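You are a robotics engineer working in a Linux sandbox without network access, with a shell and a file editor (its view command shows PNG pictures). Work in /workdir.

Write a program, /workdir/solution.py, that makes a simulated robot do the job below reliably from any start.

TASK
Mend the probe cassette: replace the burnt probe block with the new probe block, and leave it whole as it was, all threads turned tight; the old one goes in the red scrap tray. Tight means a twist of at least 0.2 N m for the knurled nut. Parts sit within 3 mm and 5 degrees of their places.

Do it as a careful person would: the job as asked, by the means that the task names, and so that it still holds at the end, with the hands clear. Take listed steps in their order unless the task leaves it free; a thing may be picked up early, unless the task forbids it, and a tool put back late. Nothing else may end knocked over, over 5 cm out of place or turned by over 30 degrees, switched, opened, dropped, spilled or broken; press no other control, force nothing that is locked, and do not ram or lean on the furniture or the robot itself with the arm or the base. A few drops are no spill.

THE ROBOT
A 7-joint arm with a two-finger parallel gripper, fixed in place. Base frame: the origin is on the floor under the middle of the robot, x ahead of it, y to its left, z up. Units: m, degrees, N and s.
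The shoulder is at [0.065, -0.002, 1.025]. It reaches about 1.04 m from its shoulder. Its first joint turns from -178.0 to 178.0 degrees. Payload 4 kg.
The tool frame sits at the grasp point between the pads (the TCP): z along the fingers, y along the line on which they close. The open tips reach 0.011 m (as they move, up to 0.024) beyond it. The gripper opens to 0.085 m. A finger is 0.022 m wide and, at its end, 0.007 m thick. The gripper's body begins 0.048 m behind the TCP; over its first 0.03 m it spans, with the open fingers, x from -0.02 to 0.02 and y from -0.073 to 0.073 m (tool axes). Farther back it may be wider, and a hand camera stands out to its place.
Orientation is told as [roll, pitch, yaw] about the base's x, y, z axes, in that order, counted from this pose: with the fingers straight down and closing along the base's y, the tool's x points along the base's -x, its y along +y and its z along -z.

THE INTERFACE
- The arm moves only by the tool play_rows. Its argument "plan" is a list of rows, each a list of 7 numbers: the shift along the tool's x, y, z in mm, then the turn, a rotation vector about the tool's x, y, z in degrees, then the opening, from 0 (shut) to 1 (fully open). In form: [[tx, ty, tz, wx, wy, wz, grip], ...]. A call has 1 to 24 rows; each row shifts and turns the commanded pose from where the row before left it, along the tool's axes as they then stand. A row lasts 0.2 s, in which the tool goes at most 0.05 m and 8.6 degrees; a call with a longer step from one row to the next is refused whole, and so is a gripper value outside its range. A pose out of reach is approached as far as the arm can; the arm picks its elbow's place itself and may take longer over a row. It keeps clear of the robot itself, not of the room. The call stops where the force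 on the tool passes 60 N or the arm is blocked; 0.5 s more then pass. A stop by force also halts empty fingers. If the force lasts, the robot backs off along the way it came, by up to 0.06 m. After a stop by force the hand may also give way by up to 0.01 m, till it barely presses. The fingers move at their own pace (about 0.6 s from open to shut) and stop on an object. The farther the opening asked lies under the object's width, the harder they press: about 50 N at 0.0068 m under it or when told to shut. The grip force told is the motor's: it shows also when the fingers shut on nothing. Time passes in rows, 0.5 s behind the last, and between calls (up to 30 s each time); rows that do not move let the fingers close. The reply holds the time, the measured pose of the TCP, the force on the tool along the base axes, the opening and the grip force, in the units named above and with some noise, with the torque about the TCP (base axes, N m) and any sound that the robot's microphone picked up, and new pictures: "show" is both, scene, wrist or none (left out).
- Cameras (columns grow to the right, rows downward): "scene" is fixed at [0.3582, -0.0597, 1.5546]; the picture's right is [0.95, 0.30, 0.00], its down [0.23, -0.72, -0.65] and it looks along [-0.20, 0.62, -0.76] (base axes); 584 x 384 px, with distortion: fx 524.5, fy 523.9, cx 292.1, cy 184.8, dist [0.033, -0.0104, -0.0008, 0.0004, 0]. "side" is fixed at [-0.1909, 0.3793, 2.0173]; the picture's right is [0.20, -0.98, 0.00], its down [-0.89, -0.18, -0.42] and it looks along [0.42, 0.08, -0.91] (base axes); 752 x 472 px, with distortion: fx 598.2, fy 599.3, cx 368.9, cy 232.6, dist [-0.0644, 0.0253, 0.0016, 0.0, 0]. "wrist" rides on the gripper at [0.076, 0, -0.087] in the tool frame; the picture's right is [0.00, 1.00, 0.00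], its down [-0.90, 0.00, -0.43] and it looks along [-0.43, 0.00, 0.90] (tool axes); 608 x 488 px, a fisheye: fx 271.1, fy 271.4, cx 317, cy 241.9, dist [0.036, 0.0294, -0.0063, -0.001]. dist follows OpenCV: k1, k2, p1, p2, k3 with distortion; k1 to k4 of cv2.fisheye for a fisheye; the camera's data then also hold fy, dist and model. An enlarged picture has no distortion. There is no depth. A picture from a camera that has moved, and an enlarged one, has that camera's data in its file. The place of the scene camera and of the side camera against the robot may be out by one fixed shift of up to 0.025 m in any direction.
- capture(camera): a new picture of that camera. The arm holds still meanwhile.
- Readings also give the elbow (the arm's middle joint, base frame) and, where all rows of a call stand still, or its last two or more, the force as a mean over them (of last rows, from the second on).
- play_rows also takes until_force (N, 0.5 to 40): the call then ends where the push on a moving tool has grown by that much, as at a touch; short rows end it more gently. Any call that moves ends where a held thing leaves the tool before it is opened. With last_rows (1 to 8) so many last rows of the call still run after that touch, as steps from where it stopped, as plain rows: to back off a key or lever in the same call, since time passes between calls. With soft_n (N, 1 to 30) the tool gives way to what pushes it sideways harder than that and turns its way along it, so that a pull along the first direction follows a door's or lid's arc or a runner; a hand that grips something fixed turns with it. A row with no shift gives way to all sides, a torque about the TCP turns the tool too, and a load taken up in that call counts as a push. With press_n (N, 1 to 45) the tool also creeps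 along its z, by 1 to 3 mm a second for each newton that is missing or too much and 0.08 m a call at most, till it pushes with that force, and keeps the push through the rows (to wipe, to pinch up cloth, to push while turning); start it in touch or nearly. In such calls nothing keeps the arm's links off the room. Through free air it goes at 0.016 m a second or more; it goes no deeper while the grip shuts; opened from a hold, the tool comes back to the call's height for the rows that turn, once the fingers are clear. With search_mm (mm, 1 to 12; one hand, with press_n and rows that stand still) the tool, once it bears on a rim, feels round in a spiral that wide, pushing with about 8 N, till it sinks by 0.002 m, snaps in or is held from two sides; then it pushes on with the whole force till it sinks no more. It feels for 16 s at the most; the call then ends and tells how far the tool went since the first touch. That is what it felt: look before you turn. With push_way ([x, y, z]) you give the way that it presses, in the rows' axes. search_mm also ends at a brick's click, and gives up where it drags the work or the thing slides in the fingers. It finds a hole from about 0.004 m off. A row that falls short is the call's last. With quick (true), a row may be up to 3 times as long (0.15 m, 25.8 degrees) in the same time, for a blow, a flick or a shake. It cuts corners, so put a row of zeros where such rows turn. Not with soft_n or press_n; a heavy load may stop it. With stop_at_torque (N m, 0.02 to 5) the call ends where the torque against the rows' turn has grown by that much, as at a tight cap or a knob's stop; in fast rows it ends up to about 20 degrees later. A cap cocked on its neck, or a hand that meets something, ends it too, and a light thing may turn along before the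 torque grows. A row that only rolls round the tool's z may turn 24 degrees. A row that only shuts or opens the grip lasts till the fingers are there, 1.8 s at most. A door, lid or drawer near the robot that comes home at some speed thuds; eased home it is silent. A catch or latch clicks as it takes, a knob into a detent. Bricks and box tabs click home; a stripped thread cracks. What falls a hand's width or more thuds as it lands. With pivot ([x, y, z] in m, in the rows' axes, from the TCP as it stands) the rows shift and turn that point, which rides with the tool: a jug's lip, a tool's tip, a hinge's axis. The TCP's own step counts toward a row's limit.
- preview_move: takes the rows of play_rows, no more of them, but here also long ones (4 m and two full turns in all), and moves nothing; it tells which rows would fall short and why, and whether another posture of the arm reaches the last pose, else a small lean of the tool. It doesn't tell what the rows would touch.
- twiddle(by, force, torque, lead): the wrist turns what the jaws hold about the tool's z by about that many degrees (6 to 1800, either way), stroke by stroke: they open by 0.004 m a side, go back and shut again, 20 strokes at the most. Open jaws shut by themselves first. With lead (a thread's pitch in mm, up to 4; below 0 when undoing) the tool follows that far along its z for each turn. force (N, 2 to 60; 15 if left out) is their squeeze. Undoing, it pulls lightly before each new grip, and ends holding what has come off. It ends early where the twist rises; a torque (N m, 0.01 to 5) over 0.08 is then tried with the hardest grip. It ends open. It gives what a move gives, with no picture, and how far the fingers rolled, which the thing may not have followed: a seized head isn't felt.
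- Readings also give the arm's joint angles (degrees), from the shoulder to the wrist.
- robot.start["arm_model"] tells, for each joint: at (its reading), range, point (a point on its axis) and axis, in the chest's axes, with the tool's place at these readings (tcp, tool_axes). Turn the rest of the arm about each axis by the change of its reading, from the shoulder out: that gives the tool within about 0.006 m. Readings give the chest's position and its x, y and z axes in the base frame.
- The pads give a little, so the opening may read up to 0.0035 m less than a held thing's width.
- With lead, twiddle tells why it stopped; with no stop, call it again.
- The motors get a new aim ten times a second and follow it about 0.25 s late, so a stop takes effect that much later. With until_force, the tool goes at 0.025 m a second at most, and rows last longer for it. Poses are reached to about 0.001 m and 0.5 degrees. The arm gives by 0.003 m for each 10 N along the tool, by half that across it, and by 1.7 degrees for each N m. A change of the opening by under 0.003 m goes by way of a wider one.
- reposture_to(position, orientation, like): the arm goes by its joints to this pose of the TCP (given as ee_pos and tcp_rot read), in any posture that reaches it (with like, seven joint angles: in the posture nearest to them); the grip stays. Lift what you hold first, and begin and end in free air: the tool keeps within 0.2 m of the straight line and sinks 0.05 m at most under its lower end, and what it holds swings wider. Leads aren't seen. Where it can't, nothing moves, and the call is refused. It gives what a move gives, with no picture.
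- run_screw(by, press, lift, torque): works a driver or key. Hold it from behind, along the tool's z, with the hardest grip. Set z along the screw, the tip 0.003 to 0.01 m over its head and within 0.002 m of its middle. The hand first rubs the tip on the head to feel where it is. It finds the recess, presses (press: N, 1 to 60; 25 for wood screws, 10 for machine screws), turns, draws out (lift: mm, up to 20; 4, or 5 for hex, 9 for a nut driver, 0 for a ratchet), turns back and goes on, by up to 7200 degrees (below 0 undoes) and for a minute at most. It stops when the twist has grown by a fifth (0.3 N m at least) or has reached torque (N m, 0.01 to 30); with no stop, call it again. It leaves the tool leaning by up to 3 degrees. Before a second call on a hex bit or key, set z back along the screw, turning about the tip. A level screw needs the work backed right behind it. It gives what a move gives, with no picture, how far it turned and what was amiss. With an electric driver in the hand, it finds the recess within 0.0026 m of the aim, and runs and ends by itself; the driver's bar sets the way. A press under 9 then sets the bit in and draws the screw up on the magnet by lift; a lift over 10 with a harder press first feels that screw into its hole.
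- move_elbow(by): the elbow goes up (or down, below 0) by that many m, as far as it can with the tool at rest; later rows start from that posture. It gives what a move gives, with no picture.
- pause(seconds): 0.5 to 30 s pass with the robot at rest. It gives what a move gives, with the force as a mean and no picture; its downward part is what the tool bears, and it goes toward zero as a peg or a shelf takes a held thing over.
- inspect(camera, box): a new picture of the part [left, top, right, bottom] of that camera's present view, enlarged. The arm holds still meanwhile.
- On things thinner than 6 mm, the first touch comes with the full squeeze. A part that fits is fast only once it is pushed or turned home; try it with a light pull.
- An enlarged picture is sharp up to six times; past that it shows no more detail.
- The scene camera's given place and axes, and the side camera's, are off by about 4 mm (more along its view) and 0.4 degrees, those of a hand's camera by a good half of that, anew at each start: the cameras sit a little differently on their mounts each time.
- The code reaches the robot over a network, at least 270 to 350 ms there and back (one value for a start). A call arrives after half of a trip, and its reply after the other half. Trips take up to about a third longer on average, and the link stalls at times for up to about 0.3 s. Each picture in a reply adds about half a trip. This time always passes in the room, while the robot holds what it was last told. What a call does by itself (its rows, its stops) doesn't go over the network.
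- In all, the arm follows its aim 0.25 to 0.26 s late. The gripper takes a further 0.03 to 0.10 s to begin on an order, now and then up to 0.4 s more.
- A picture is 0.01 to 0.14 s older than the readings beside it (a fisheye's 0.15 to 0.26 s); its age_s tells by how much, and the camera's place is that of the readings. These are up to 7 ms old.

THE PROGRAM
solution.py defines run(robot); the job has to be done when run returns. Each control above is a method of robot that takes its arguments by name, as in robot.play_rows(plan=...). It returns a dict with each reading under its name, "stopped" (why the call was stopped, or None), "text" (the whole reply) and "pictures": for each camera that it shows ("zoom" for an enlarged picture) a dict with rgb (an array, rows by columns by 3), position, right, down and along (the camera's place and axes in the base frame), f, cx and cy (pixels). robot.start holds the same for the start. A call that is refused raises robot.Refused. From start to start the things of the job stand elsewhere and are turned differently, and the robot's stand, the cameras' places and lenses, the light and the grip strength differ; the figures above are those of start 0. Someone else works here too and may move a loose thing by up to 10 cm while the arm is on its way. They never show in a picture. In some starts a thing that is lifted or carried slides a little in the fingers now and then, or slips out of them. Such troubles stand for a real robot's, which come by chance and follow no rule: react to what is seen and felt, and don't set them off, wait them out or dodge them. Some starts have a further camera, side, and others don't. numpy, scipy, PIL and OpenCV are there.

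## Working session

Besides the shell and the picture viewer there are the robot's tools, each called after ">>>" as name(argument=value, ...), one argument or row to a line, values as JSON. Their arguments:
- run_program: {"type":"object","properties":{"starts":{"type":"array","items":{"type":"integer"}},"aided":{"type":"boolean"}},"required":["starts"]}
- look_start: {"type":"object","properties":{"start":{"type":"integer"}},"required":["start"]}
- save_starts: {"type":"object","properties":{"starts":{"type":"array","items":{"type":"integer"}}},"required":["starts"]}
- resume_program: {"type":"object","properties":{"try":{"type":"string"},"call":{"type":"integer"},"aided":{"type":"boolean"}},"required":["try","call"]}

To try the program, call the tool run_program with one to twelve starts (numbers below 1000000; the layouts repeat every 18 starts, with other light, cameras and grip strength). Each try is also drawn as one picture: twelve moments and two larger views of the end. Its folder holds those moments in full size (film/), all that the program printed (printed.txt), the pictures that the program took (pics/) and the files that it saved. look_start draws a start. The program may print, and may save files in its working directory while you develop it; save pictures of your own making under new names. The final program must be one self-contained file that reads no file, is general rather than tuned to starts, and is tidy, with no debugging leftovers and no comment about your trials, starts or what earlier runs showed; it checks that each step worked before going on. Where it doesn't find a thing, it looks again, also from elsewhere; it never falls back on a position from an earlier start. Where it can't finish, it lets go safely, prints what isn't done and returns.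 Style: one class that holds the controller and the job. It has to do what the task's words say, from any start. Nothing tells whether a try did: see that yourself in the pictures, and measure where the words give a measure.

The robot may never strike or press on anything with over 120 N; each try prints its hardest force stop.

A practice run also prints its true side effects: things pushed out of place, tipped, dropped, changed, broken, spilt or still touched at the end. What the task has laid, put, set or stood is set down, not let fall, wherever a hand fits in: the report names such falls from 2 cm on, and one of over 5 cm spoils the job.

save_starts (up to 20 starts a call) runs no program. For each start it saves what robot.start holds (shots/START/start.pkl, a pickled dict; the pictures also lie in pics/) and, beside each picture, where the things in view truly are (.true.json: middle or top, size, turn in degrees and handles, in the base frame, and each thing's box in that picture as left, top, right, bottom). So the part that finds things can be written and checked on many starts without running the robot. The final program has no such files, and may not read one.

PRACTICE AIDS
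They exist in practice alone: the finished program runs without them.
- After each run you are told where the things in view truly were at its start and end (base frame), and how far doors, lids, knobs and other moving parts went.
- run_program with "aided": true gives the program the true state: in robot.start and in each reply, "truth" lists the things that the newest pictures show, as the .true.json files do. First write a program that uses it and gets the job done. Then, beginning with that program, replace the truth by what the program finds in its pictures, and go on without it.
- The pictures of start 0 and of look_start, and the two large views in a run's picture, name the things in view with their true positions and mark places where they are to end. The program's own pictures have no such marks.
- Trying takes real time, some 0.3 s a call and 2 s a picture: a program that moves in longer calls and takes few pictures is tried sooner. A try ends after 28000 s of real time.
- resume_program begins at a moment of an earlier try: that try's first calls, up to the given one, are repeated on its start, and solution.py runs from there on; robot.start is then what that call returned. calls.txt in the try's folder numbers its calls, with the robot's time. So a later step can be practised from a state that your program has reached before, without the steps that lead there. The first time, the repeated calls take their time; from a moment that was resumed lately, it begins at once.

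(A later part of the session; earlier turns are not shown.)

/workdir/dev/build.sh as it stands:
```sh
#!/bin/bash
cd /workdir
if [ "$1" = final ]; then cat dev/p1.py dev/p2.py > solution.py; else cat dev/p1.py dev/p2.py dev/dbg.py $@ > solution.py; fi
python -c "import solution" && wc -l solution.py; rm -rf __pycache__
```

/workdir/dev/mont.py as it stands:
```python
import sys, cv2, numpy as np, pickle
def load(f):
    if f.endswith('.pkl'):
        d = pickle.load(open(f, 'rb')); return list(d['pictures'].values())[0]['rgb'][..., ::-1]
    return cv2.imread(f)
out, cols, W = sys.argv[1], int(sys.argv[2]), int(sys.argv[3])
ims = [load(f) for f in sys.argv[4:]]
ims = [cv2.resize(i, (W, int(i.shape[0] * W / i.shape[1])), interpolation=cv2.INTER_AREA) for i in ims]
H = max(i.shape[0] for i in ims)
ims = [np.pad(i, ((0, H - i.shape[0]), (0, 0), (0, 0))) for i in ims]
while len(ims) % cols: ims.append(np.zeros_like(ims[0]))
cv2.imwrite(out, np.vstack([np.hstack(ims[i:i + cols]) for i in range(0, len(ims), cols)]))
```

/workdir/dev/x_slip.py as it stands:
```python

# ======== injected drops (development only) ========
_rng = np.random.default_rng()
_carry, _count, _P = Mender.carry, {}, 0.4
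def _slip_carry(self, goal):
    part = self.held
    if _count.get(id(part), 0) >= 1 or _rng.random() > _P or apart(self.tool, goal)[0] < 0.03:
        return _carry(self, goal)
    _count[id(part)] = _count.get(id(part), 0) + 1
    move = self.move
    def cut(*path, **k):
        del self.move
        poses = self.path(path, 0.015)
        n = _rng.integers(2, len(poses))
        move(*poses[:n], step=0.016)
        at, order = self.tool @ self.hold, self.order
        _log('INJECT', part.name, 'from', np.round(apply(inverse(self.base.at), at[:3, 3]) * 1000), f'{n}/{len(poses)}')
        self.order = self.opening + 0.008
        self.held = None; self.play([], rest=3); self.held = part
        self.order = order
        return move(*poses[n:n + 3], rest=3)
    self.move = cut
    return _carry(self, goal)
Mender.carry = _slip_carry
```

```bash
cd /workdir/runs; for s in 1 3; do grep -A8 "DRAG" 017_start$s/log.txt | grep -E "DRAG|play|kept" | cut -c1-150; done; echo; grep -A9 -m3 "DRAG" 017_start7/log.txt | grep -E "DRAG|play|see " | cut -c1-200; echo; grep -B7 -A3 "228.2 #112 PRINT" 017_start6/log.txt | cut -c1-220; grep -B5 -A6 "856.4 #462 PRINT" 017_start13/log.txt | cut -c1-220
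```

```text
  352.0 #155 DRAG guide plate [-6.76 34.34  0.  ]
  361.3 #159    play 9 {'until_force': 3} tcp [181.7 481.6 767.9] F [-0.2, -0.7, 0.9] Tz 0.01 w 0.0003 32.8 STOP stopped in row 9: the force on the to
  364.6 #160    play 12 {'press_n': 4} tcp [162.8 452.7 767.8] F [0.6, 0.9, 3.8] Tz -0.05 w 0.0003 31.1  
  370.6 #166      kept [166.0 456.7 739.8] yaw 135.1 tilt 0.0 centre [165.99 456.67 746.76]
  377.6 #169      kept [165.9 457.1 739.8] yaw 135.1 tilt 0.0 centre [165.9  457.07 746.76]
  477.0 #236 DRAG burnt probe block [34.31 -6.9   0.  ]
  484.6 #240    play 16 {'until_force': 3} tcp [390.  497.2 806.4] F [-0.1, 0.1, 0.8] Tz -0.04 w 0.0 33.0 STOP stopped in row 4: the force on the tool
  487.9 #241    play 12 {'press_n': 4} tcp [371.1 526.6 806.6] F [0.8, -0.8, 3.8] Tz 0.02 w 0.0 30.8  
  493.9 #247      kept [372.3 522.1 739.8] yaw 91.6 tilt 0.0 centre [372.26 522.06 761.26]
  499.5 #250      kept [372.1 522.7 739.8] yaw 91.5 tilt 0.0 centre [372.06 522.74 761.26]
  653.2 #343 DRAG retainer plate [-6.76 34.34 -0.  ]
  661.4 #347    play 8 {'until_force': 3} tcp [103.7 449.9 771.6] F [0.4, -0.2, -0.1] Tz 0.01 w 0.0 31.0 STOP stopped in row 5: the force on the tool 
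  664.6 #348    play 12 {'press_n': 4} tcp [ 85.5 423.  771.9] F [1.3, 1.0, 3.4] Tz 0.0 w 0.0 32.4  
  670.6 #354      kept [87.2 425.5 739.8] yaw 135.0 tilt 0.0 centre [ 87.24 425.52 743.76]
  676.4 #357      kept [87.4 425.5 739.8] yaw 135.0 tilt 0.0 centre [ 87.41 425.51 743.76]
  689.8 #350 DRAG retainer plate [34.34  6.78  0.  ]
  697.5 #354    play 8 {'until_force': 3} tcp [165.2 542.4 774.1] F [0.3, 0.2, 0.8] Tz 0.01 w 0.0 31.1 STOP stopped in row 4: the force on the tool ch
  700.8 #355    play 12 {'press_n': 4} tcp [136.6 562.7 771.9] F [1.2, -0.7, 3.6] Tz -0.01 w 0.0 28.9  
  706.9 #361      kept [142.6 558.1 739.8] yaw 135.0 tilt 0.0 centre [142.55 558.09 743.83]
  713.3 #364      kept [142.4 558.3 739.8] yaw 134.9 tilt 0.0 centre [142.36 558.34 743.83]
  818.9 #430 DRAG guide plate [19.48 29.08  0.  ]
  828.3 #434    play 9 {'until_force': 3} tcp [315.7 469.1 767.7] F [-0.5, -1.0, 0.7] Tz 0.01 w 0.0 21.2 STOP stopped in row 9: the force on the tool 
  831.6 #435    play 12 {'press_n': 4} tcp [281.8 462.9 767.9] F [1.2, 1.1, 3.9] Tz 0.0 w 0.0 29.5  
  838.6 #441      kept [291.3 463.1 739.8] yaw 135.6 tilt 0.0 centre [291.27 463.14 746.83]
  846.0 #444      kept [291.5 463.3 739.8] yaw 135.6 tilt 0.0 centre [291.47 463.33 746.83]

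  584.4 #300 DRAG retainer plate [-29.09  19.46  -0.  ]
  591.9 #304    play 7 {'until_force': 3} tcp [322.3 478.  771.8] F [0.3, 0.8, 0.7] Tz -0.01 w 0.0 27.8 STOP stopped in row 4: the force on the tool changed by as much as was asked; the commanded pose
  595.1 #305    play 12 {'press_n': 4} tcp [329.4 445.  771.7] F [-1.2, 2.5, 3.9] Tz -0.01 w 0.0 27.9  
  601.9 #311   see ov47 retainer plate ok s 0.99 c 0.93 n 519 1.7s [324.0 470.9 739.8] yaw 135.9 tilt 2.2 centre [324.12 470.98 743.82] TRUE [324. 471. 744.] -44.0 0
  608.1 #314   see ov48 retainer plate ok s 1.00 c 0.93 n 11 0.2s [324.2 470.5 739.2] yaw 135.9 tilt 1.5 centre [324.22 470.58 743.17] TRUE [324. 471. 744.] -44.0 0
  608.1 #315 DRAG retainer plate [-34.32   6.85  -0.  ]
  615.5 #319    play 7 {'until_force': 3} tcp [324.8 468.4 771.5] F [0.2, -0.1, -0.1] Tz 0.04 w 0.0001 27.3 STOP stopped in row 3: the force on the tool changed by as much as was asked; the commanded 
  618.7 #320    play 12 {'press_n': 4} tcp [342.9 439.2 771.9] F [-1.0, 1.7, 3.0] Tz 0.0 w 0.0001 27.6  
  624.6 #326   see ov49 retainer plate ok s 0.99 c 0.94 n 519 1.8s [323.9 470.7 739.7] yaw -44.1 tilt 1.4 centre [323.98 470.83 743.7 ] TRUE [324. 471. 744.] -44.0 0
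  631.0 #329   see ov50 retainer plate ok s 0.99 c 0.93 n 11 0.2s [324.3 470.4 739.4] yaw 135.8 tilt 1.5 centre [324.36 470.52 743.36] TRUE [324. 471. 744.] -44.0 0
  631.0 #330 DRAG retainer plate [-34.32   6.85  -0.  ]
  638.6 #334    play 7 {'until_force': 3} tcp [323.8 471.1 771.8] F [0.6, -1.0, -0.1] Tz 0.03 w 0.0 27.3 STOP stopped in row 4: the force on the tool changed by as much as was asked; the commanded pos
  641.9 #335    play 12 {'press_n': 4} tcp [344.  441.9 771.8] F [-0.7, 2.4, 4.0] Tz -0.01 w 0.0 27.8  
  647.9 #341   see ov51 retainer plate ok s 0.99 c 0.93 n 519 2.3s [324.2 471.1 739.7] yaw -44.2 tilt 1.3 centre [324.26 471.14 743.69] TRUE [324. 470. 744.] -44.0 0
  654.8 #344   see ov52 retainer plate ok s 0.99 c 0.93 n 11 0.2s [324.2 470.2 739.3] yaw 135.7 tilt 1.4 centre [324.23 470.31 743.34] TRUE [324. 470. 744.] -44.0 0
  654.8 #345 DRAG retainer plate [-34.32   6.85  -0.  ]

  205.1 #95      kept [387.1 407.6 744.5] yaw 17.3 tilt 47.5 centre [388.51 401.14 750.62]
  205.1 #96 GRIP knurled nut -> aside: w 25 open 39 cost 1.40 lean 9 twist 57 strain 1.7 0.2s
  211.0 #100   see ov16 knurled nut ok s 0.86 c 0.95 n 11 0.1s [386.9 407.5 745.0] yaw 17.2 tilt 48.3 centre [388.48 400.97 750.98] TRUE [389. 401. 751.] 134.0 47
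  211.0 #100      kept [386.9 407.5 745.0] yaw 17.2 tilt 48.3 centre [388.48 400.97 750.98]
  220.2 #106    play 8 {'until_force': 4} tcp [388.5 394.  776. ] F [0.8, -0.8, 0.2] Tz 0.0 w 0.0396 0.1  
  224.9 #111   see ov17 knurled nut ok s 0.89 c 0.79 n 52 0.2s [386.9 407.9 745.1] yaw 16.7 tilt 47.9 centre [388.36 401.41 751.16] TRUE [389. 401. 751.] 134.0 47
  224.9 #111   load True tcp-in-part [ 0.06 14.44 30.  ] z [ -0.   -36.61 -44.08] y [57.3  0.  -0. ] centre [388.49 401.4  750.98]
  228.2 #112 PRINT the knurled nut slipped out of the fingers
  228.2 #112    play 6 {'until_force': 12} tcp [387.1 394.9 791.1] F [1.2, 0.4, 0.1] Tz 0.0 w 0.0155 0.1 STOP stopped in row 6: the held thing left the tool; the commanded pose is now the measured one 
  228.2 #112   pick False width 0.0155 0.1
  228.2 #112 SEEK knurled nut
  850.9 #459    play 6 {'until_force': 12} tcp [494.7 395.4 784.8] F [-0.8, -0.4, -0.4] Tz 0.0 w 0.0251 35.0  
  850.9 #459   pick True width 0.0251 35.0
  852.3 #461   see ov64 knurled nut ok s 0.95 c 0.96 n 52 0.3s [494.8 395.0 755.7] yaw -179.9 tilt 0.9 centre [494.8  395.17 764.71] TRUE [495. 396. 765.] 15.0 0
  852.3 #461   load True tcp-in-part [ 0.12  0.08 29.09] z [ -0.22  -0.13 -57.3 ] y [-28.65  49.62  -0.  ] centre [494.8  395.17 764.71]
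  852.3 #461 GOAL knurled nut in its place [487.4 284.2 796.0] yaw -180.0 tilt 0.0 rel [74.  0.] lean 0 twist -4 strain 0.0 0.0s
  856.4 #462 PRINT the knurled nut slipped out of the fingers
  856.4 #462    play 21 {} tcp [490.7 335.5 803.1] F [1.1, 0.1, 2.4] Tz -0.01 w 0.0144 0.0 STOP stopped in row 12: the held thing left the tool; the commanded pose is now the measured one 
  856.4 #462   carry False 0.0s
  856.4 #462 SEEK knurled nut
  861.2 #467   see ov65 knurled nut ok s 0.90 c 0.89 n 888 1.8s [493.9 351.4 739.1] yaw 9.3 tilt 0.7 centre [493.82 351.4  748.13] TRUE [494. 351. 749.] -6.0 0
  861.2 #467      kept [493.9 351.4 740.0] yaw -170.8 tilt 0.0 centre [493.94 351.43 749.02]
  867.5 #470   see ov66 knurled nut ok s 0.85 c 0.93 n 11 0.1s [493.1 349.8 736.5] yaw -170.6 tilt 4.0 centre [493.34 350.36 745.47] TRUE [494. 351. 749.] -6.0 0
```

```bash
cd /workdir/runs; for s in 6 7 11 14 15; do ls 017_start$s/pics/*_wrist.png | tail -1; done > /tmp/l; python ../dev/mont.py /tmp/m.png 3 560 $(cat /tmp/l) 017_start7/chart.png
```

```text
(no output)
```

View /tmp/m.png

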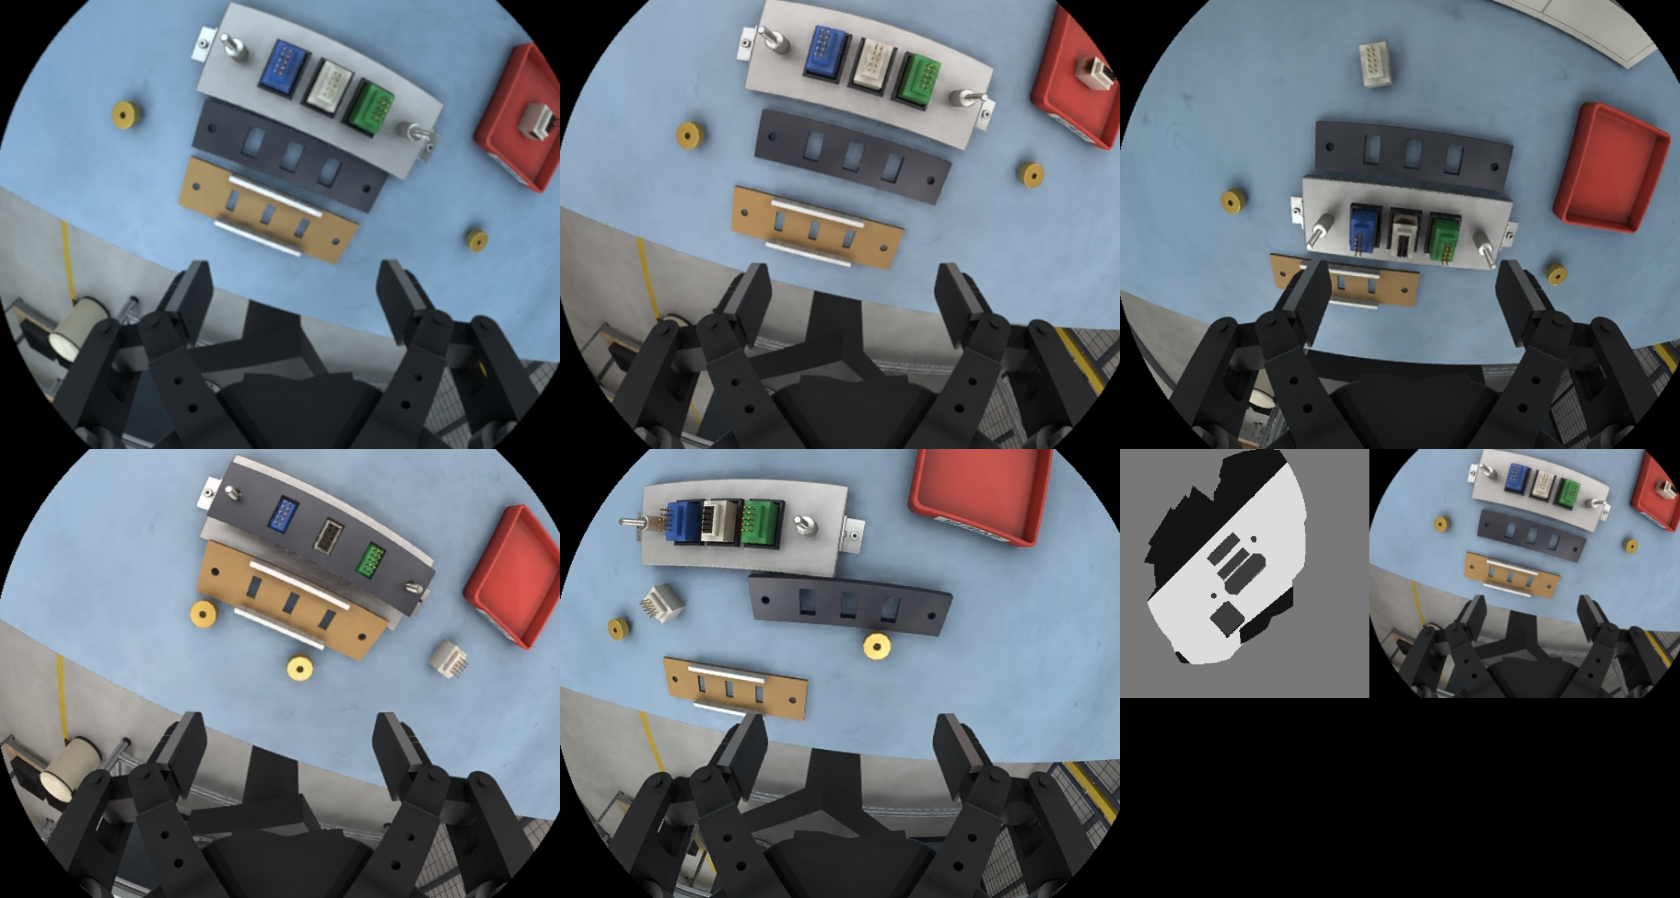

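```bash
cd /workdir/dev; wc -l p1.py p2.py dbg.py x_slip.py build.sh; cat p1.py
```

```text
  498 p1.py
  964 p2.py
   91 dbg.py
   24 x_slip.py
    4 build.sh
 1581 total
"""Mends the probe cassette: the burnt probe block goes to the scrap tray, the new one takes its place.

All things are found by laying the edges of simple models on the hand camera's pictures. Poses are
4 x 4 matrices in the base frame; lengths are in metres, save in the models, which are in mm.
"""
import functools
import itertools
from types import SimpleNamespace as Record

import cv2
import numpy as np
from scipy.ndimage import maximum_filter1d
from scipy.optimize import least_squares
from scipy.spatial.transform import Rotation

MM = 0.001
UP = np.array([0.0, 0.0, 1.0])


# ---------------------------------------------------------------- poses

def pose(shift=(0, 0, 0), turn=(0, 0, 0)):
    """A pose from a shift and a rotation vector in degrees."""
    T = np.eye(4)
    T[:3, :3] = Rotation.from_rotvec(np.radians(turn)).as_matrix()
    T[:3, 3] = shift
    return T


def flat(place, yaw=0.0):
    """A level pose at this place, turned by yaw degrees."""
    return pose(place, (0, 0, yaw))


def raised(T, height):
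    return pose(UP * height) @ T


def turned(T, centre, turn):
    """The pose after a turn about a point, both given in the base frame."""
    return pose(centre, turn) @ pose(-centre) @ T


def inverse(T):
    out = np.eye(4)
    out[:3, :3] = T[:3, :3].T
    out[:3, 3] = -T[:3, :3].T @ T[:3, 3]
    return out


def apply(T, points):
    return np.asarray(points, float) @ T[:3, :3].T + T[:3, 3]


def turn_of(T):
    return np.degrees(Rotation.from_matrix(T[:3, :3]).as_rotvec())


def bearing(way):
    return float(np.degrees(np.arctan2(way[1], way[0])))


def tilt_of(T):
    return float(np.degrees(np.arccos(np.clip(T[2, 2], -1, 1))))


def wrap(angle, period=360.0):
    return (angle + period / 2) % period - period / 2


def apart(A, B):
    """The distance and the angle between two poses."""
    step = inverse(A) @ B
    return np.linalg.norm(step[:3, 3]), np.linalg.norm(turn_of(step))


def close(A, B, distance, angle):
    return bool(np.all(np.array(apart(A, B)) < (distance, angle)))


def hand_pose(place, heading, lean=(0, 0, 0)):
    """The tool pointing down with this heading, then leant by a level rotation vector."""
    return pose(place, lean) @ flat((0, 0, 0), heading) @ np.diag([-1.0, 1.0, -1.0, 1.0])


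def heading_and_lean(T):
    axis = np.cross(-UP, T[:3, 2])
    lean = axis / (np.linalg.norm(axis) + 1e-12) * (180 - tilt_of(T))
    return bearing(-(pose(turn=-lean) @ T)[:3, 0]), lean


# ---------------------------------------------------------------- models

def rectangle(length, width, x=0.0, y=0.0):
    return np.array([[1, -1], [1, 1], [-1, 1], [-1, -1]]) * [length / 2, width / 2] + [x, y]


def polygon(diameter, sides, x=0.0, y=0.0):
    angles = (np.arange(sides) + 0.5) * 2 * np.pi / sides
    return np.stack([np.cos(angles), np.sin(angles)], 1) * diameter / 2 + [x, y]


def cut_square(side, cut):
    a, b = side / 2, side / 2 - cut
    return np.array([[a, -b], [a, b], [b, a], [-b, a], [-a, b], [-a, -b], [-b, -a], [b, -a]])


def walls(outline):
    along = np.roll(outline, -1, 0) - outline
    normals = np.stack([along[:, 1], -along[:, 0], 0 * along[:, 0]], 1)
    normals /= np.linalg.norm(normals, axis=1, keepdims=True)
    return normals, np.sum(normals[:, :2] * outline, 1)


def prism(outline, low, high, holes=(), sharp=True):
    """An upright convex prism with through holes, in mm. Only sharp ones are matched to pictures."""
    outline, holes, low, high = outline * MM, [hole * MM for hole in holes], low * MM, high * MM
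    normals, offsets = walls(outline)
    lines = []
    for loop in [outline] + holes:
        for a, b in zip(loop, np.roll(loop, -1, 0)):
            lines += [([*a, z], [*b, z]) for z in (low, high)]
            if len(loop) == 4:
                lines.append(([*a, low], [*a, high]))
    return Record(planes=(np.vstack([normals, UP, -UP]), np.r_[offsets, high, -low]), sharp=sharp,
                  holes=[walls(hole) for hole in holes], lines=np.array(lines), top=high,
                  corners=np.array([[*p, z] for p in outline for z in (low, high)]))


def along_edges(prisms, spacing):
    """Evenly spread points on the prisms' edges, and the edges' directions there."""
    points, tangents = [], []
    for a, b in np.concatenate([p.lines for p in prisms]):
        length = np.linalg.norm(b - a)
        count = max(1, int(length / spacing))
        points.append(a + np.outer((np.arange(count) + 0.5) / count, b - a))
        tangents.append(np.tile((b - a) / length, (count, 1)))
    return np.vstack(points), np.vstack(tangents)


def model(*prisms, spacing=1.5):
    """A rigid body made of prisms."""
    corners = np.vstack([p.corners for p in prisms])
    centre = (corners.min(0) + corners.max(0)) / 2
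    points, tangents = along_edges([p for p in prisms if p.sharp], spacing * MM)
    return Record(prisms=prisms, points=points, tangents=tangents, corners=corners, centre=centre,
                  radius=np.linalg.norm(corners - centre, axis=1).max(),
                  frame=np.vstack([corners, along_edges(prisms, 5 * MM)[0]]))


def span(planes, starts, ways):
    """The stretch of each segment (as shares of it) that lies inside a convex body."""
    normals, offsets = planes
    rate = normals @ ways.T
    rate[np.abs(rate) < 1e-12] = 1e-12
    share = (offsets[:, None] - normals @ starts.T) / rate
    return (np.where(rate < 0, share, 0).max(0).clip(0, 1),
            np.where(rate > 0, share, 1).min(0).clip(0, 1))


def hidden(points, eye, body):
    """Which points the body hides from the eye, all in the body's frame."""
    ways = eye - points
    length = np.linalg.norm(ways, axis=1)
    out = np.zeros(len(points), bool)
    for part in body.prisms:
        enter, leave = span(part.planes, points, ways)
        through = leave - enter
        for hole in part.holes if through.max(initial=0) > 0 else ():
            a, b = span(hole, points, ways)
            through = through - (np.minimum(b, leave) - np.maximum(a, enter)).clip(0)
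        out |= through * length > 0.2 * MM
    return out


def gap_to(points, body):
    """About how far the nearest of the points lies outside the body; below zero inside."""
    gap = np.inf
    for part in body.prisms:
        outside = (part.planes[0] @ points.T - part.planes[1][:, None]).max(0)
        for normals, offsets in part.holes:
            outside = np.maximum(outside, (offsets[:, None] - normals @ points.T).min(0))
        gap = min(gap, outside.min())
    return gap


def gap_between(a, A, b, B):
    relative = inverse(B) @ A
    return min(gap_to(apply(relative, a.frame), b), gap_to(apply(inverse(relative), b.frame), a))


def heights(body, T):
    return apply(T, body.corners)[:, 2]


def shadows(bodies, margin):
    """Each prism of these posed bodies as seen from above, grown by margin: its outline in mm, and
    the heights of its foot and its top."""
    for body, T in bodies:
        for part in body.prisms:
            corners = apply(T, part.corners)
            grown = (corners[:, None, :2] + polygon(2 * margin, 8)).reshape(-1, 2) / MM
            yield cv2.convexHull(grown.astype(np.float32)), corners[:, 2].min(), corners[:, 2].max()


# The cassette's frame lies on the bench under its middle, x along its length.
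STUDS, POCKETS = (-74, 74), (-36, 0, 36)
BLOCK_SEAT, RETAINER_SEAT, GUIDE_SEAT, NUT_SEAT = 14, 38, 46, 50
POCKET_RIM, THREAD_START, STUD_TIP, PITCH = 21, 56, 64, 1.0
TRAY_FLOOR, TRAY_RIM, TRAY_INSIDE = 4, 25, 108


def plate_prism(width, low, high, window):
    holes = [rectangle(*window, x) for x in POCKETS] + [polygon(8, 12, x) for x in STUDS]
    return prism(rectangle(176, width), low, high, holes)


def guide_prisms(z=0):
    rails = [prism(rectangle(90, 4.5, 0, y), z + 4, z + 14) for y in (-23.75, 23.75)]
    return [plate_prism(52, z, z + 4, (8.6, 21))] + rails


def nut_prisms(x=0, z=0):
    bore = [polygon(6.7, 12, x)]
    return [prism(polygon(26, 12, x), z + 7, z + 18, bore), prism(polygon(14, 12, x), z, z + 7, bore)]


SLAB = prism(rectangle(197, 79), 0, BLOCK_SEAT)
BASE = model(SLAB, prism(rectangle(237, 30), 0, 2, sharp=False), prism(rectangle(202, 30), 0, 12, sharp=False),
             *[prism(polygon(8, 8, x), 0, 6, sharp=False) for x in (-110, 110)],
             *[prism(rectangle(29, 41, x), BLOCK_SEAT, POCKET_RIM, [rectangle(21.6, 33.4, x)])
               for x in POCKETS],
             *[prism(polygon(13, 12, x), BLOCK_SEAT, RETAINER_SEAT) for x in STUDS],
             *[prism(polygon(6, 8, x), RETAINER_SEAT, STUD_TIP, sharp=False) for x in STUDS])
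BLOCK = model(prism(rectangle(20, 32), 0, 24), prism(rectangle(12, 24), 24, 30),
              prism(rectangle(9, 21), 30, 32), prism(rectangle(5, 17), 32, 43, sharp=False), spacing=0.8)
RETAINER = model(plate_prism(44, 0, 8, (14, 26)))
GUIDE = model(*guide_prisms())
NUT = model(*nut_prisms(), spacing=0.6)
TRAY = model(prism(cut_square(120, 5), 0, TRAY_RIM - 0.5, [cut_square(112.6, 3)]),
             prism(rectangle(113, 113), 0, TRAY_FLOOR, sharp=False), spacing=3)
NUTS_ON = [p for x in STUDS for p in nut_prisms(x, NUT_SEAT)]
LID = model(guide_prisms(GUIDE_SEAT)[0], *NUTS_ON)
WHOLE = model(SLAB, plate_prism(44, RETAINER_SEAT, GUIDE_SEAT, (14, 26)), *guide_prisms(GUIDE_SEAT),
              *NUTS_ON)

# The hand, in the tool's frame.
STROKE = 0.085
CAMERA_MOUNT = pose((0.0757, 0, -0.0873), (-19.98, -19.98, 88.41))
WRIST = model(prism(polygon(84, 8), -150, -78), prism(polygon(100, 8), -310, -150),
              prism(rectangle(70, 64, 70), -140, -70))


def tip_reach(opening):
    """How far the finger tips stand beyond the TCP."""
    return float(np.interp(opening, [0.025, 0.038, 0.051, 0.068, 0.085],
                           [0.0239, 0.0227, 0.0208, 0.0167, 0.011]))


@functools.lru_cache(maxsize=None)
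def fingers_at(half, tip):
    def both(length, inner, outer, low, high):
        return [prism(rectangle(length, outer - inner, 0, side * (inner + outer) / 2), low, high)
                for side in (-1, 1)]

    knuckle = max(62, half + 31)
    return model(*both(22, half, half + 7.5, tip - 38, tip), *both(16, half, half + 15, tip - 38, tip - 9),
                 *both(28, half, half + 27, tip - 55, tip - 31), *both(40, min(half, 14), knuckle, -78, tip - 55),
                 prism(rectangle(40, 60), -78, -48), spacing=4)


def fingers(opening):
    return fingers_at(round(opening / MM) / 2, round(tip_reach(opening) / MM, 1))


# ---------------------------------------------------------------- pictures

WIDE, NARROW = (6, 4, 2.5, 1.5, 1, 1), (3, 2, 1.5, 1)


def view_of(picture):
    """A picture with its camera's pose and lens."""
    T = np.eye(4)
    axes = np.stack([picture["right"], picture["down"], picture["along"]], 1)
    T[:3, :3] = Rotation.from_matrix(axes).as_matrix()
    T[:3, 3] = picture["position"]
    f, dist = picture["f"], picture.get("dist")
    K = np.array([[f, 0, picture["cx"]], [0, picture.get("fy", f), picture["cy"]], [0, 0, 1]])
    return Record(rgb=cv2.GaussianBlur(np.asarray(picture["rgb"], np.float32), (0, 0), 0.7), T=T, K=K,
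                  dist=None if dist is None else np.array(dist, float),
                  fisheye=picture.get("model") == "fisheye")


def project(view, points):
    """The pixels that show these points of the base frame."""
    x, y, z = apply(inverse(view.T), points).reshape(-1, 3).T
    k = view.dist
    if view.fisheye:
        r = np.hypot(x, y) + 1e-12
        t = np.arctan2(r, z)
        scale = t * np.polyval([k[3], k[2], k[1], k[0], 1], t * t) / r
    else:
        scale = 1 / np.maximum(z, MM)
        if k is not None:
            scale *= np.polyval([k[4], k[1], k[0], 1], np.minimum((x * x + y * y) * scale ** 2, 1))
    return np.stack([x * scale, y * scale], 1) * np.diag(view.K)[:2] + view.K[:2, 2]


def on_level(view, pixels, height):
    """Where the rays of these pixels meet a level plane."""
    undistort = cv2.fisheye.undistortPoints if view.fisheye else cv2.undistortPoints
    plane = undistort(np.asarray(pixels, float).reshape(-1, 1, 2), view.K, view.dist).reshape(-1, 2)
    ways = np.c_[plane, np.ones(len(plane))] @ view.T[:3, :3].T
    return view.T[:3, 3] + ways * ((height - view.T[2, 3]) / np.minimum(ways[:, 2:], -1e-3))


def sight_line(view, point):
    """The shift toward the camera that raises this point by one."""
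    way = view.T[:3, 3] - point
    return way / way[2]


def in_picture(view, pixels, margin=0):
    size = np.array(view.rgb.shape[1::-1])
    return np.all((pixels >= margin) & (pixels <= size - 1 - margin), -1)


def sample(image, pixels):
    pixels = pixels.astype(np.float32)
    return cv2.remap(image.astype(np.float32), pixels[..., 0], pixels[..., 1], cv2.INTER_LINEAR,
                     borderMode=cv2.BORDER_REPLICATE)


def cover(view, bodies):
    """The pixels behind which these posed bodies stand."""
    mask = np.zeros(view.rgb.shape[:2], np.uint8)
    for body, T in bodies:
        for part in body.prisms:
            pixels = project(view, apply(T, np.vstack([part.corners, part.lines.mean(1)])))
            cv2.fillConvexPoly(mask, cv2.convexHull(pixels.clip(-5000, 5000).astype(np.int32)), 1)
    return mask > 0


def tints(view):
    """Each pixel's redness and warmth (red over green, and over blue, as logarithms)."""
    logs = np.log(view.rgb + 6)
    return np.dstack([logs[..., 0] - logs[..., 1], logs[..., 0] - logs[..., 2]])


def bench_tint(view):
    """The tint of the blue bench top, which stands for the camera's colour cast."""
    lit = tints(view)[view.rgb[..., 1] > 50]
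    return np.median(lit[lit[:, 1] <= np.percentile(lit[:, 1], 12)], 0)


def colours(view, cast):
    """Masks of the colours that tell the things apart."""
    redness, warmth = np.moveaxis(tints(view) - cast, 2, 0)
    green = view.rgb[..., 1]
    blue = (np.abs(warmth) < 0.17) & (np.abs(redness) < 0.14) & (green > 45)
    light = green / np.percentile(green[blue] if blue.mean() > 0.1 else green, 70)
    return {"bench": blue & (light > 0.5), "dark": (light < 0.55) & (warmth < 0.55) & (redness < 0.4),
            "pale": (warmth > 0.2) & (warmth < 0.7) & (light > 0.35), "red": redness > 0.7,
            "warm": (redness > 0.15) & (redness < 0.7) & (warmth > 0.6)}


def blobs(mask, least):
    outlines = cv2.findContours(mask.astype(np.uint8), cv2.RETR_EXTERNAL, cv2.CHAIN_APPROX_SIMPLE)[0]
    return [outline.reshape(-1, 2) for outline in outlines if cv2.contourArea(outline) >= least]


def enclosed(mask, radius):
    """The mask with all holes and notches filled into which a disc of this radius does not fit."""
    near = cv2.distanceTransform(np.uint8(~mask), cv2.DIST_L2, 5) <= radius
    return cv2.distanceTransform(np.uint8(near), cv2.DIST_L2, 5) > radius


def cassette_sightings(view, cast):
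    """Poses of the cassette that explain a brown patch's outline, each with its misfit."""
    eye, ways, found = view.T[:3, 3], polygon(2, 24), []
    mask = cv2.morphologyEx(np.uint8(colours(view, cast)["warm"]), cv2.MORPH_CLOSE, np.ones((3, 3)))
    for outline in blobs(mask, 200):
        ground = on_level(view, outline, eye[2] - 1) - eye
        middle, size, angle = cv2.minAreaRect(ground[:, :2].astype(np.float32))
        if not 2 < max(size) / (min(size) + 1e-6) < 5:
            continue
        place = eye + np.array([*middle, -1]) * 2 * LID.radius / max(size) - LID.centre
        extent = (outline @ ways.T).max(0) + 0.5
        fit = least_squares(
            lambda x: (project(view, apply(flat(x[:3], x[3]), LID.corners)) @ ways.T).max(0) - extent,
            [*place, angle + 90 * (size[1] > size[0])], x_scale=[0.01, 0.01, 0.01, 1], max_nfev=30)
        misfit = np.sqrt(np.mean(fit.fun ** 2)) / np.ptp(outline, axis=0).max()
        found.append((misfit, flat(fit.x[:3], fit.x[3])))
    return found


def visible_edges(view, body, T, others, stride=1):
    """The body's edge points that are in sight, their pixels, and the directions across the edges."""
    points, tangents = body.points[::stride], body.tangents[::stride]
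    at = project(view, apply(T, points))
    along = project(view, apply(T, points + tangents * 0.2 * MM)) - at
    length = np.linalg.norm(along, axis=1)
    keep = in_picture(view, at, 3) & (length > 0.25 * np.median(length))
    for other, place in [(body, T), *others]:
        back = inverse(place)
        keep[keep] = ~hidden(apply(back @ T, points[keep]), apply(back, view.T[:3, 3]), other)
    return points[keep], at[keep], along[keep, ::-1] / length[keep, None] * [1, -1]


def slide_to_edges(view, body, guesses, others, reach, cell=6):
    """Slides each guessed pose sideways, by up to reach, to where its edges suit the picture best.
    Returns the poses, best first."""
    small = cv2.resize(view.rgb, None, fx=1 / cell, fy=1 / cell, interpolation=cv2.INTER_AREA)
    slope = cv2.Sobel(small, -1, 1, 0) / 4 + 1j * cv2.Sobel(small, -1, 0, 1) / 4
    grain = (slope ** 2).sum(2) / (np.linalg.norm(small, axis=2) + 40) ** 2
    grain /= np.abs(grain) + 0.07 ** 2
    distance = np.linalg.norm(apply(guesses[0], body.centre) - view.T[:3, 3])
    steps = int(reach / distance * view.K[0, 0] / cell) + 1
    side = 2 * steps + 1
    grain = np.pad(grain.astype(np.complex64), steps + 1)
    windows = np.lib.stride_tricks.sliding_window_view(grain, (side, side))
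    ranked = []
    for T in guesses:
        _, at, across = visible_edges(view, body, T, others, stride=3)
        if len(at) < 10:
            continue
        column, row = ((at + 0.5) / cell + 1).astype(int).T
        phase = ((across[:, 0] - 1j * across[:, 1]) ** 2).astype(np.complex64)
        score = np.tensordot(phase, windows[row, column], 1).real / (len(at) + 20)
        shift = (np.array(np.unravel_index(score.argmax(), score.shape))[::-1] - steps) * cell
        centre = apply(T, body.centre)
        there = on_level(view, project(view, centre) + shift, centre[2])[0]
        ranked.append((score.max(), pose(there - centre) @ T))
    return [T for _, T in sorted(ranked, key=lambda entry: -entry[0])]


def edge_peaks(view, at, across, reach):
    """Offsets along each line across an edge, and the picture's contrast where it peaks there."""
    steps = np.arange(-reach - 1, reach + 1.01, 0.5)
    line = at[:, None] + across[:, None] * steps[:, None]
    colour = sum(sample(view.rgb, line + across[:, None, ::-1] * [s, -s]) for s in (-1.5, 0, 1.5)) / 3
    contrast = np.linalg.norm(colour[:, 4:] - colour[:, :-4], axis=2)
    contrast /= np.linalg.norm(colour[:, 2:-2], axis=2) + 40
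    left, middle, right = contrast[:, :-2], contrast[:, 1:-1], contrast[:, 2:]
    peak = (middle >= left) & (middle > right)
    between = 0.25 * (right - left) / np.maximum(2 * middle - left - right, 1e-6)
    return steps[3:-3] + between * peak, middle * peak


def fit_edges(view, body, T, others, spread, axes=np.eye(4), widths=WIDE):
    """Moves the body till its edges lie on the picture's. spread tells how far it may shift (mm)
    and turn (degrees) in the given axes. Gives the pose (at), the share of its visible edges that
    the picture bears out (support), and a merit, which also grows with their length."""
    spread = np.array(spread, float) * [MM, MM, MM, 1, 1, 1]
    frame = axes.copy()
    frame[:3, 3] = apply(T, body.centre)
    start = inverse(frame) @ T

    def posed(x):
        return frame @ pose(x[:3] * spread[:3], x[3:] * spread[3:]) @ start

    x, support = np.zeros(6), 0.0
    for width in widths:
        points, at, across = visible_edges(view, body, posed(x), others)
        if len(points) < 20:
            return Record(at=T, support=0.0, merit=0.0)
        slope = np.stack([np.sum((project(view, apply(posed(x + step), points)) - at) * across, 1)
                          for step in np.eye(6) / 100], 1) * 100
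        where, contrast = edge_peaks(view, at, across, int(2.5 * width + 2))
        strength = contrast ** 2 / (contrast ** 2 + 0.06 ** 2)
        move = np.zeros(6)
        for _ in range(8):
            pull = strength * np.exp(-0.5 * ((where - (slope @ move)[:, None]) / width) ** 2)
            total = pull.sum(1)
            aim = (pull * where).sum(1) / (total + 1e-9)
            weight = total / (total + 0.3) / (4 * width ** 2)
            move = np.linalg.solve(slope.T @ (slope * weight[:, None]) + np.eye(6),
                                   slope.T @ (weight * aim) - x)
        x = x + move
        near = np.abs(where - (slope @ move)[:, None]) < 1.6
        support = float(np.mean((near & (contrast > 0.03)).any(1)))
    return Record(at=posed(x), support=support, merit=(support - 0.5) * len(points) ** 0.5)


def colour_share(view, mask, body, T, others):
    """The share of the body's visible outline that is filled by the mask."""
    nearer = [(b, B) for b, B in others if heights(b, B).min() > heights(body, T).min() + MM]
    area = cover(view, [(body, T)]) & ~cover(view, nearer)
    return float(mask[area].mean()) if area.any() else 0.0


def crown_light(view, T):
    """How bright a probe block's top is against its shoulder. A burnt block's top is black."""
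    crown = list(itertools.product((-3.5, 0, 3.5), (-9, -6, -2, 2, 6, 9), [32]))
    shoulder = [(x, y, 24) for x in (-8, 0, 8) for y in (-14, -7, 0, 7, 14) if abs(x) == 8 or abs(y) == 14]
    light = [np.median(sample(view.rgb.max(2), project(view, apply(T, np.array(points) * MM))[None]))
             for points in (crown, shoulder)]
    return light[0] / (light[1] + 1)
```

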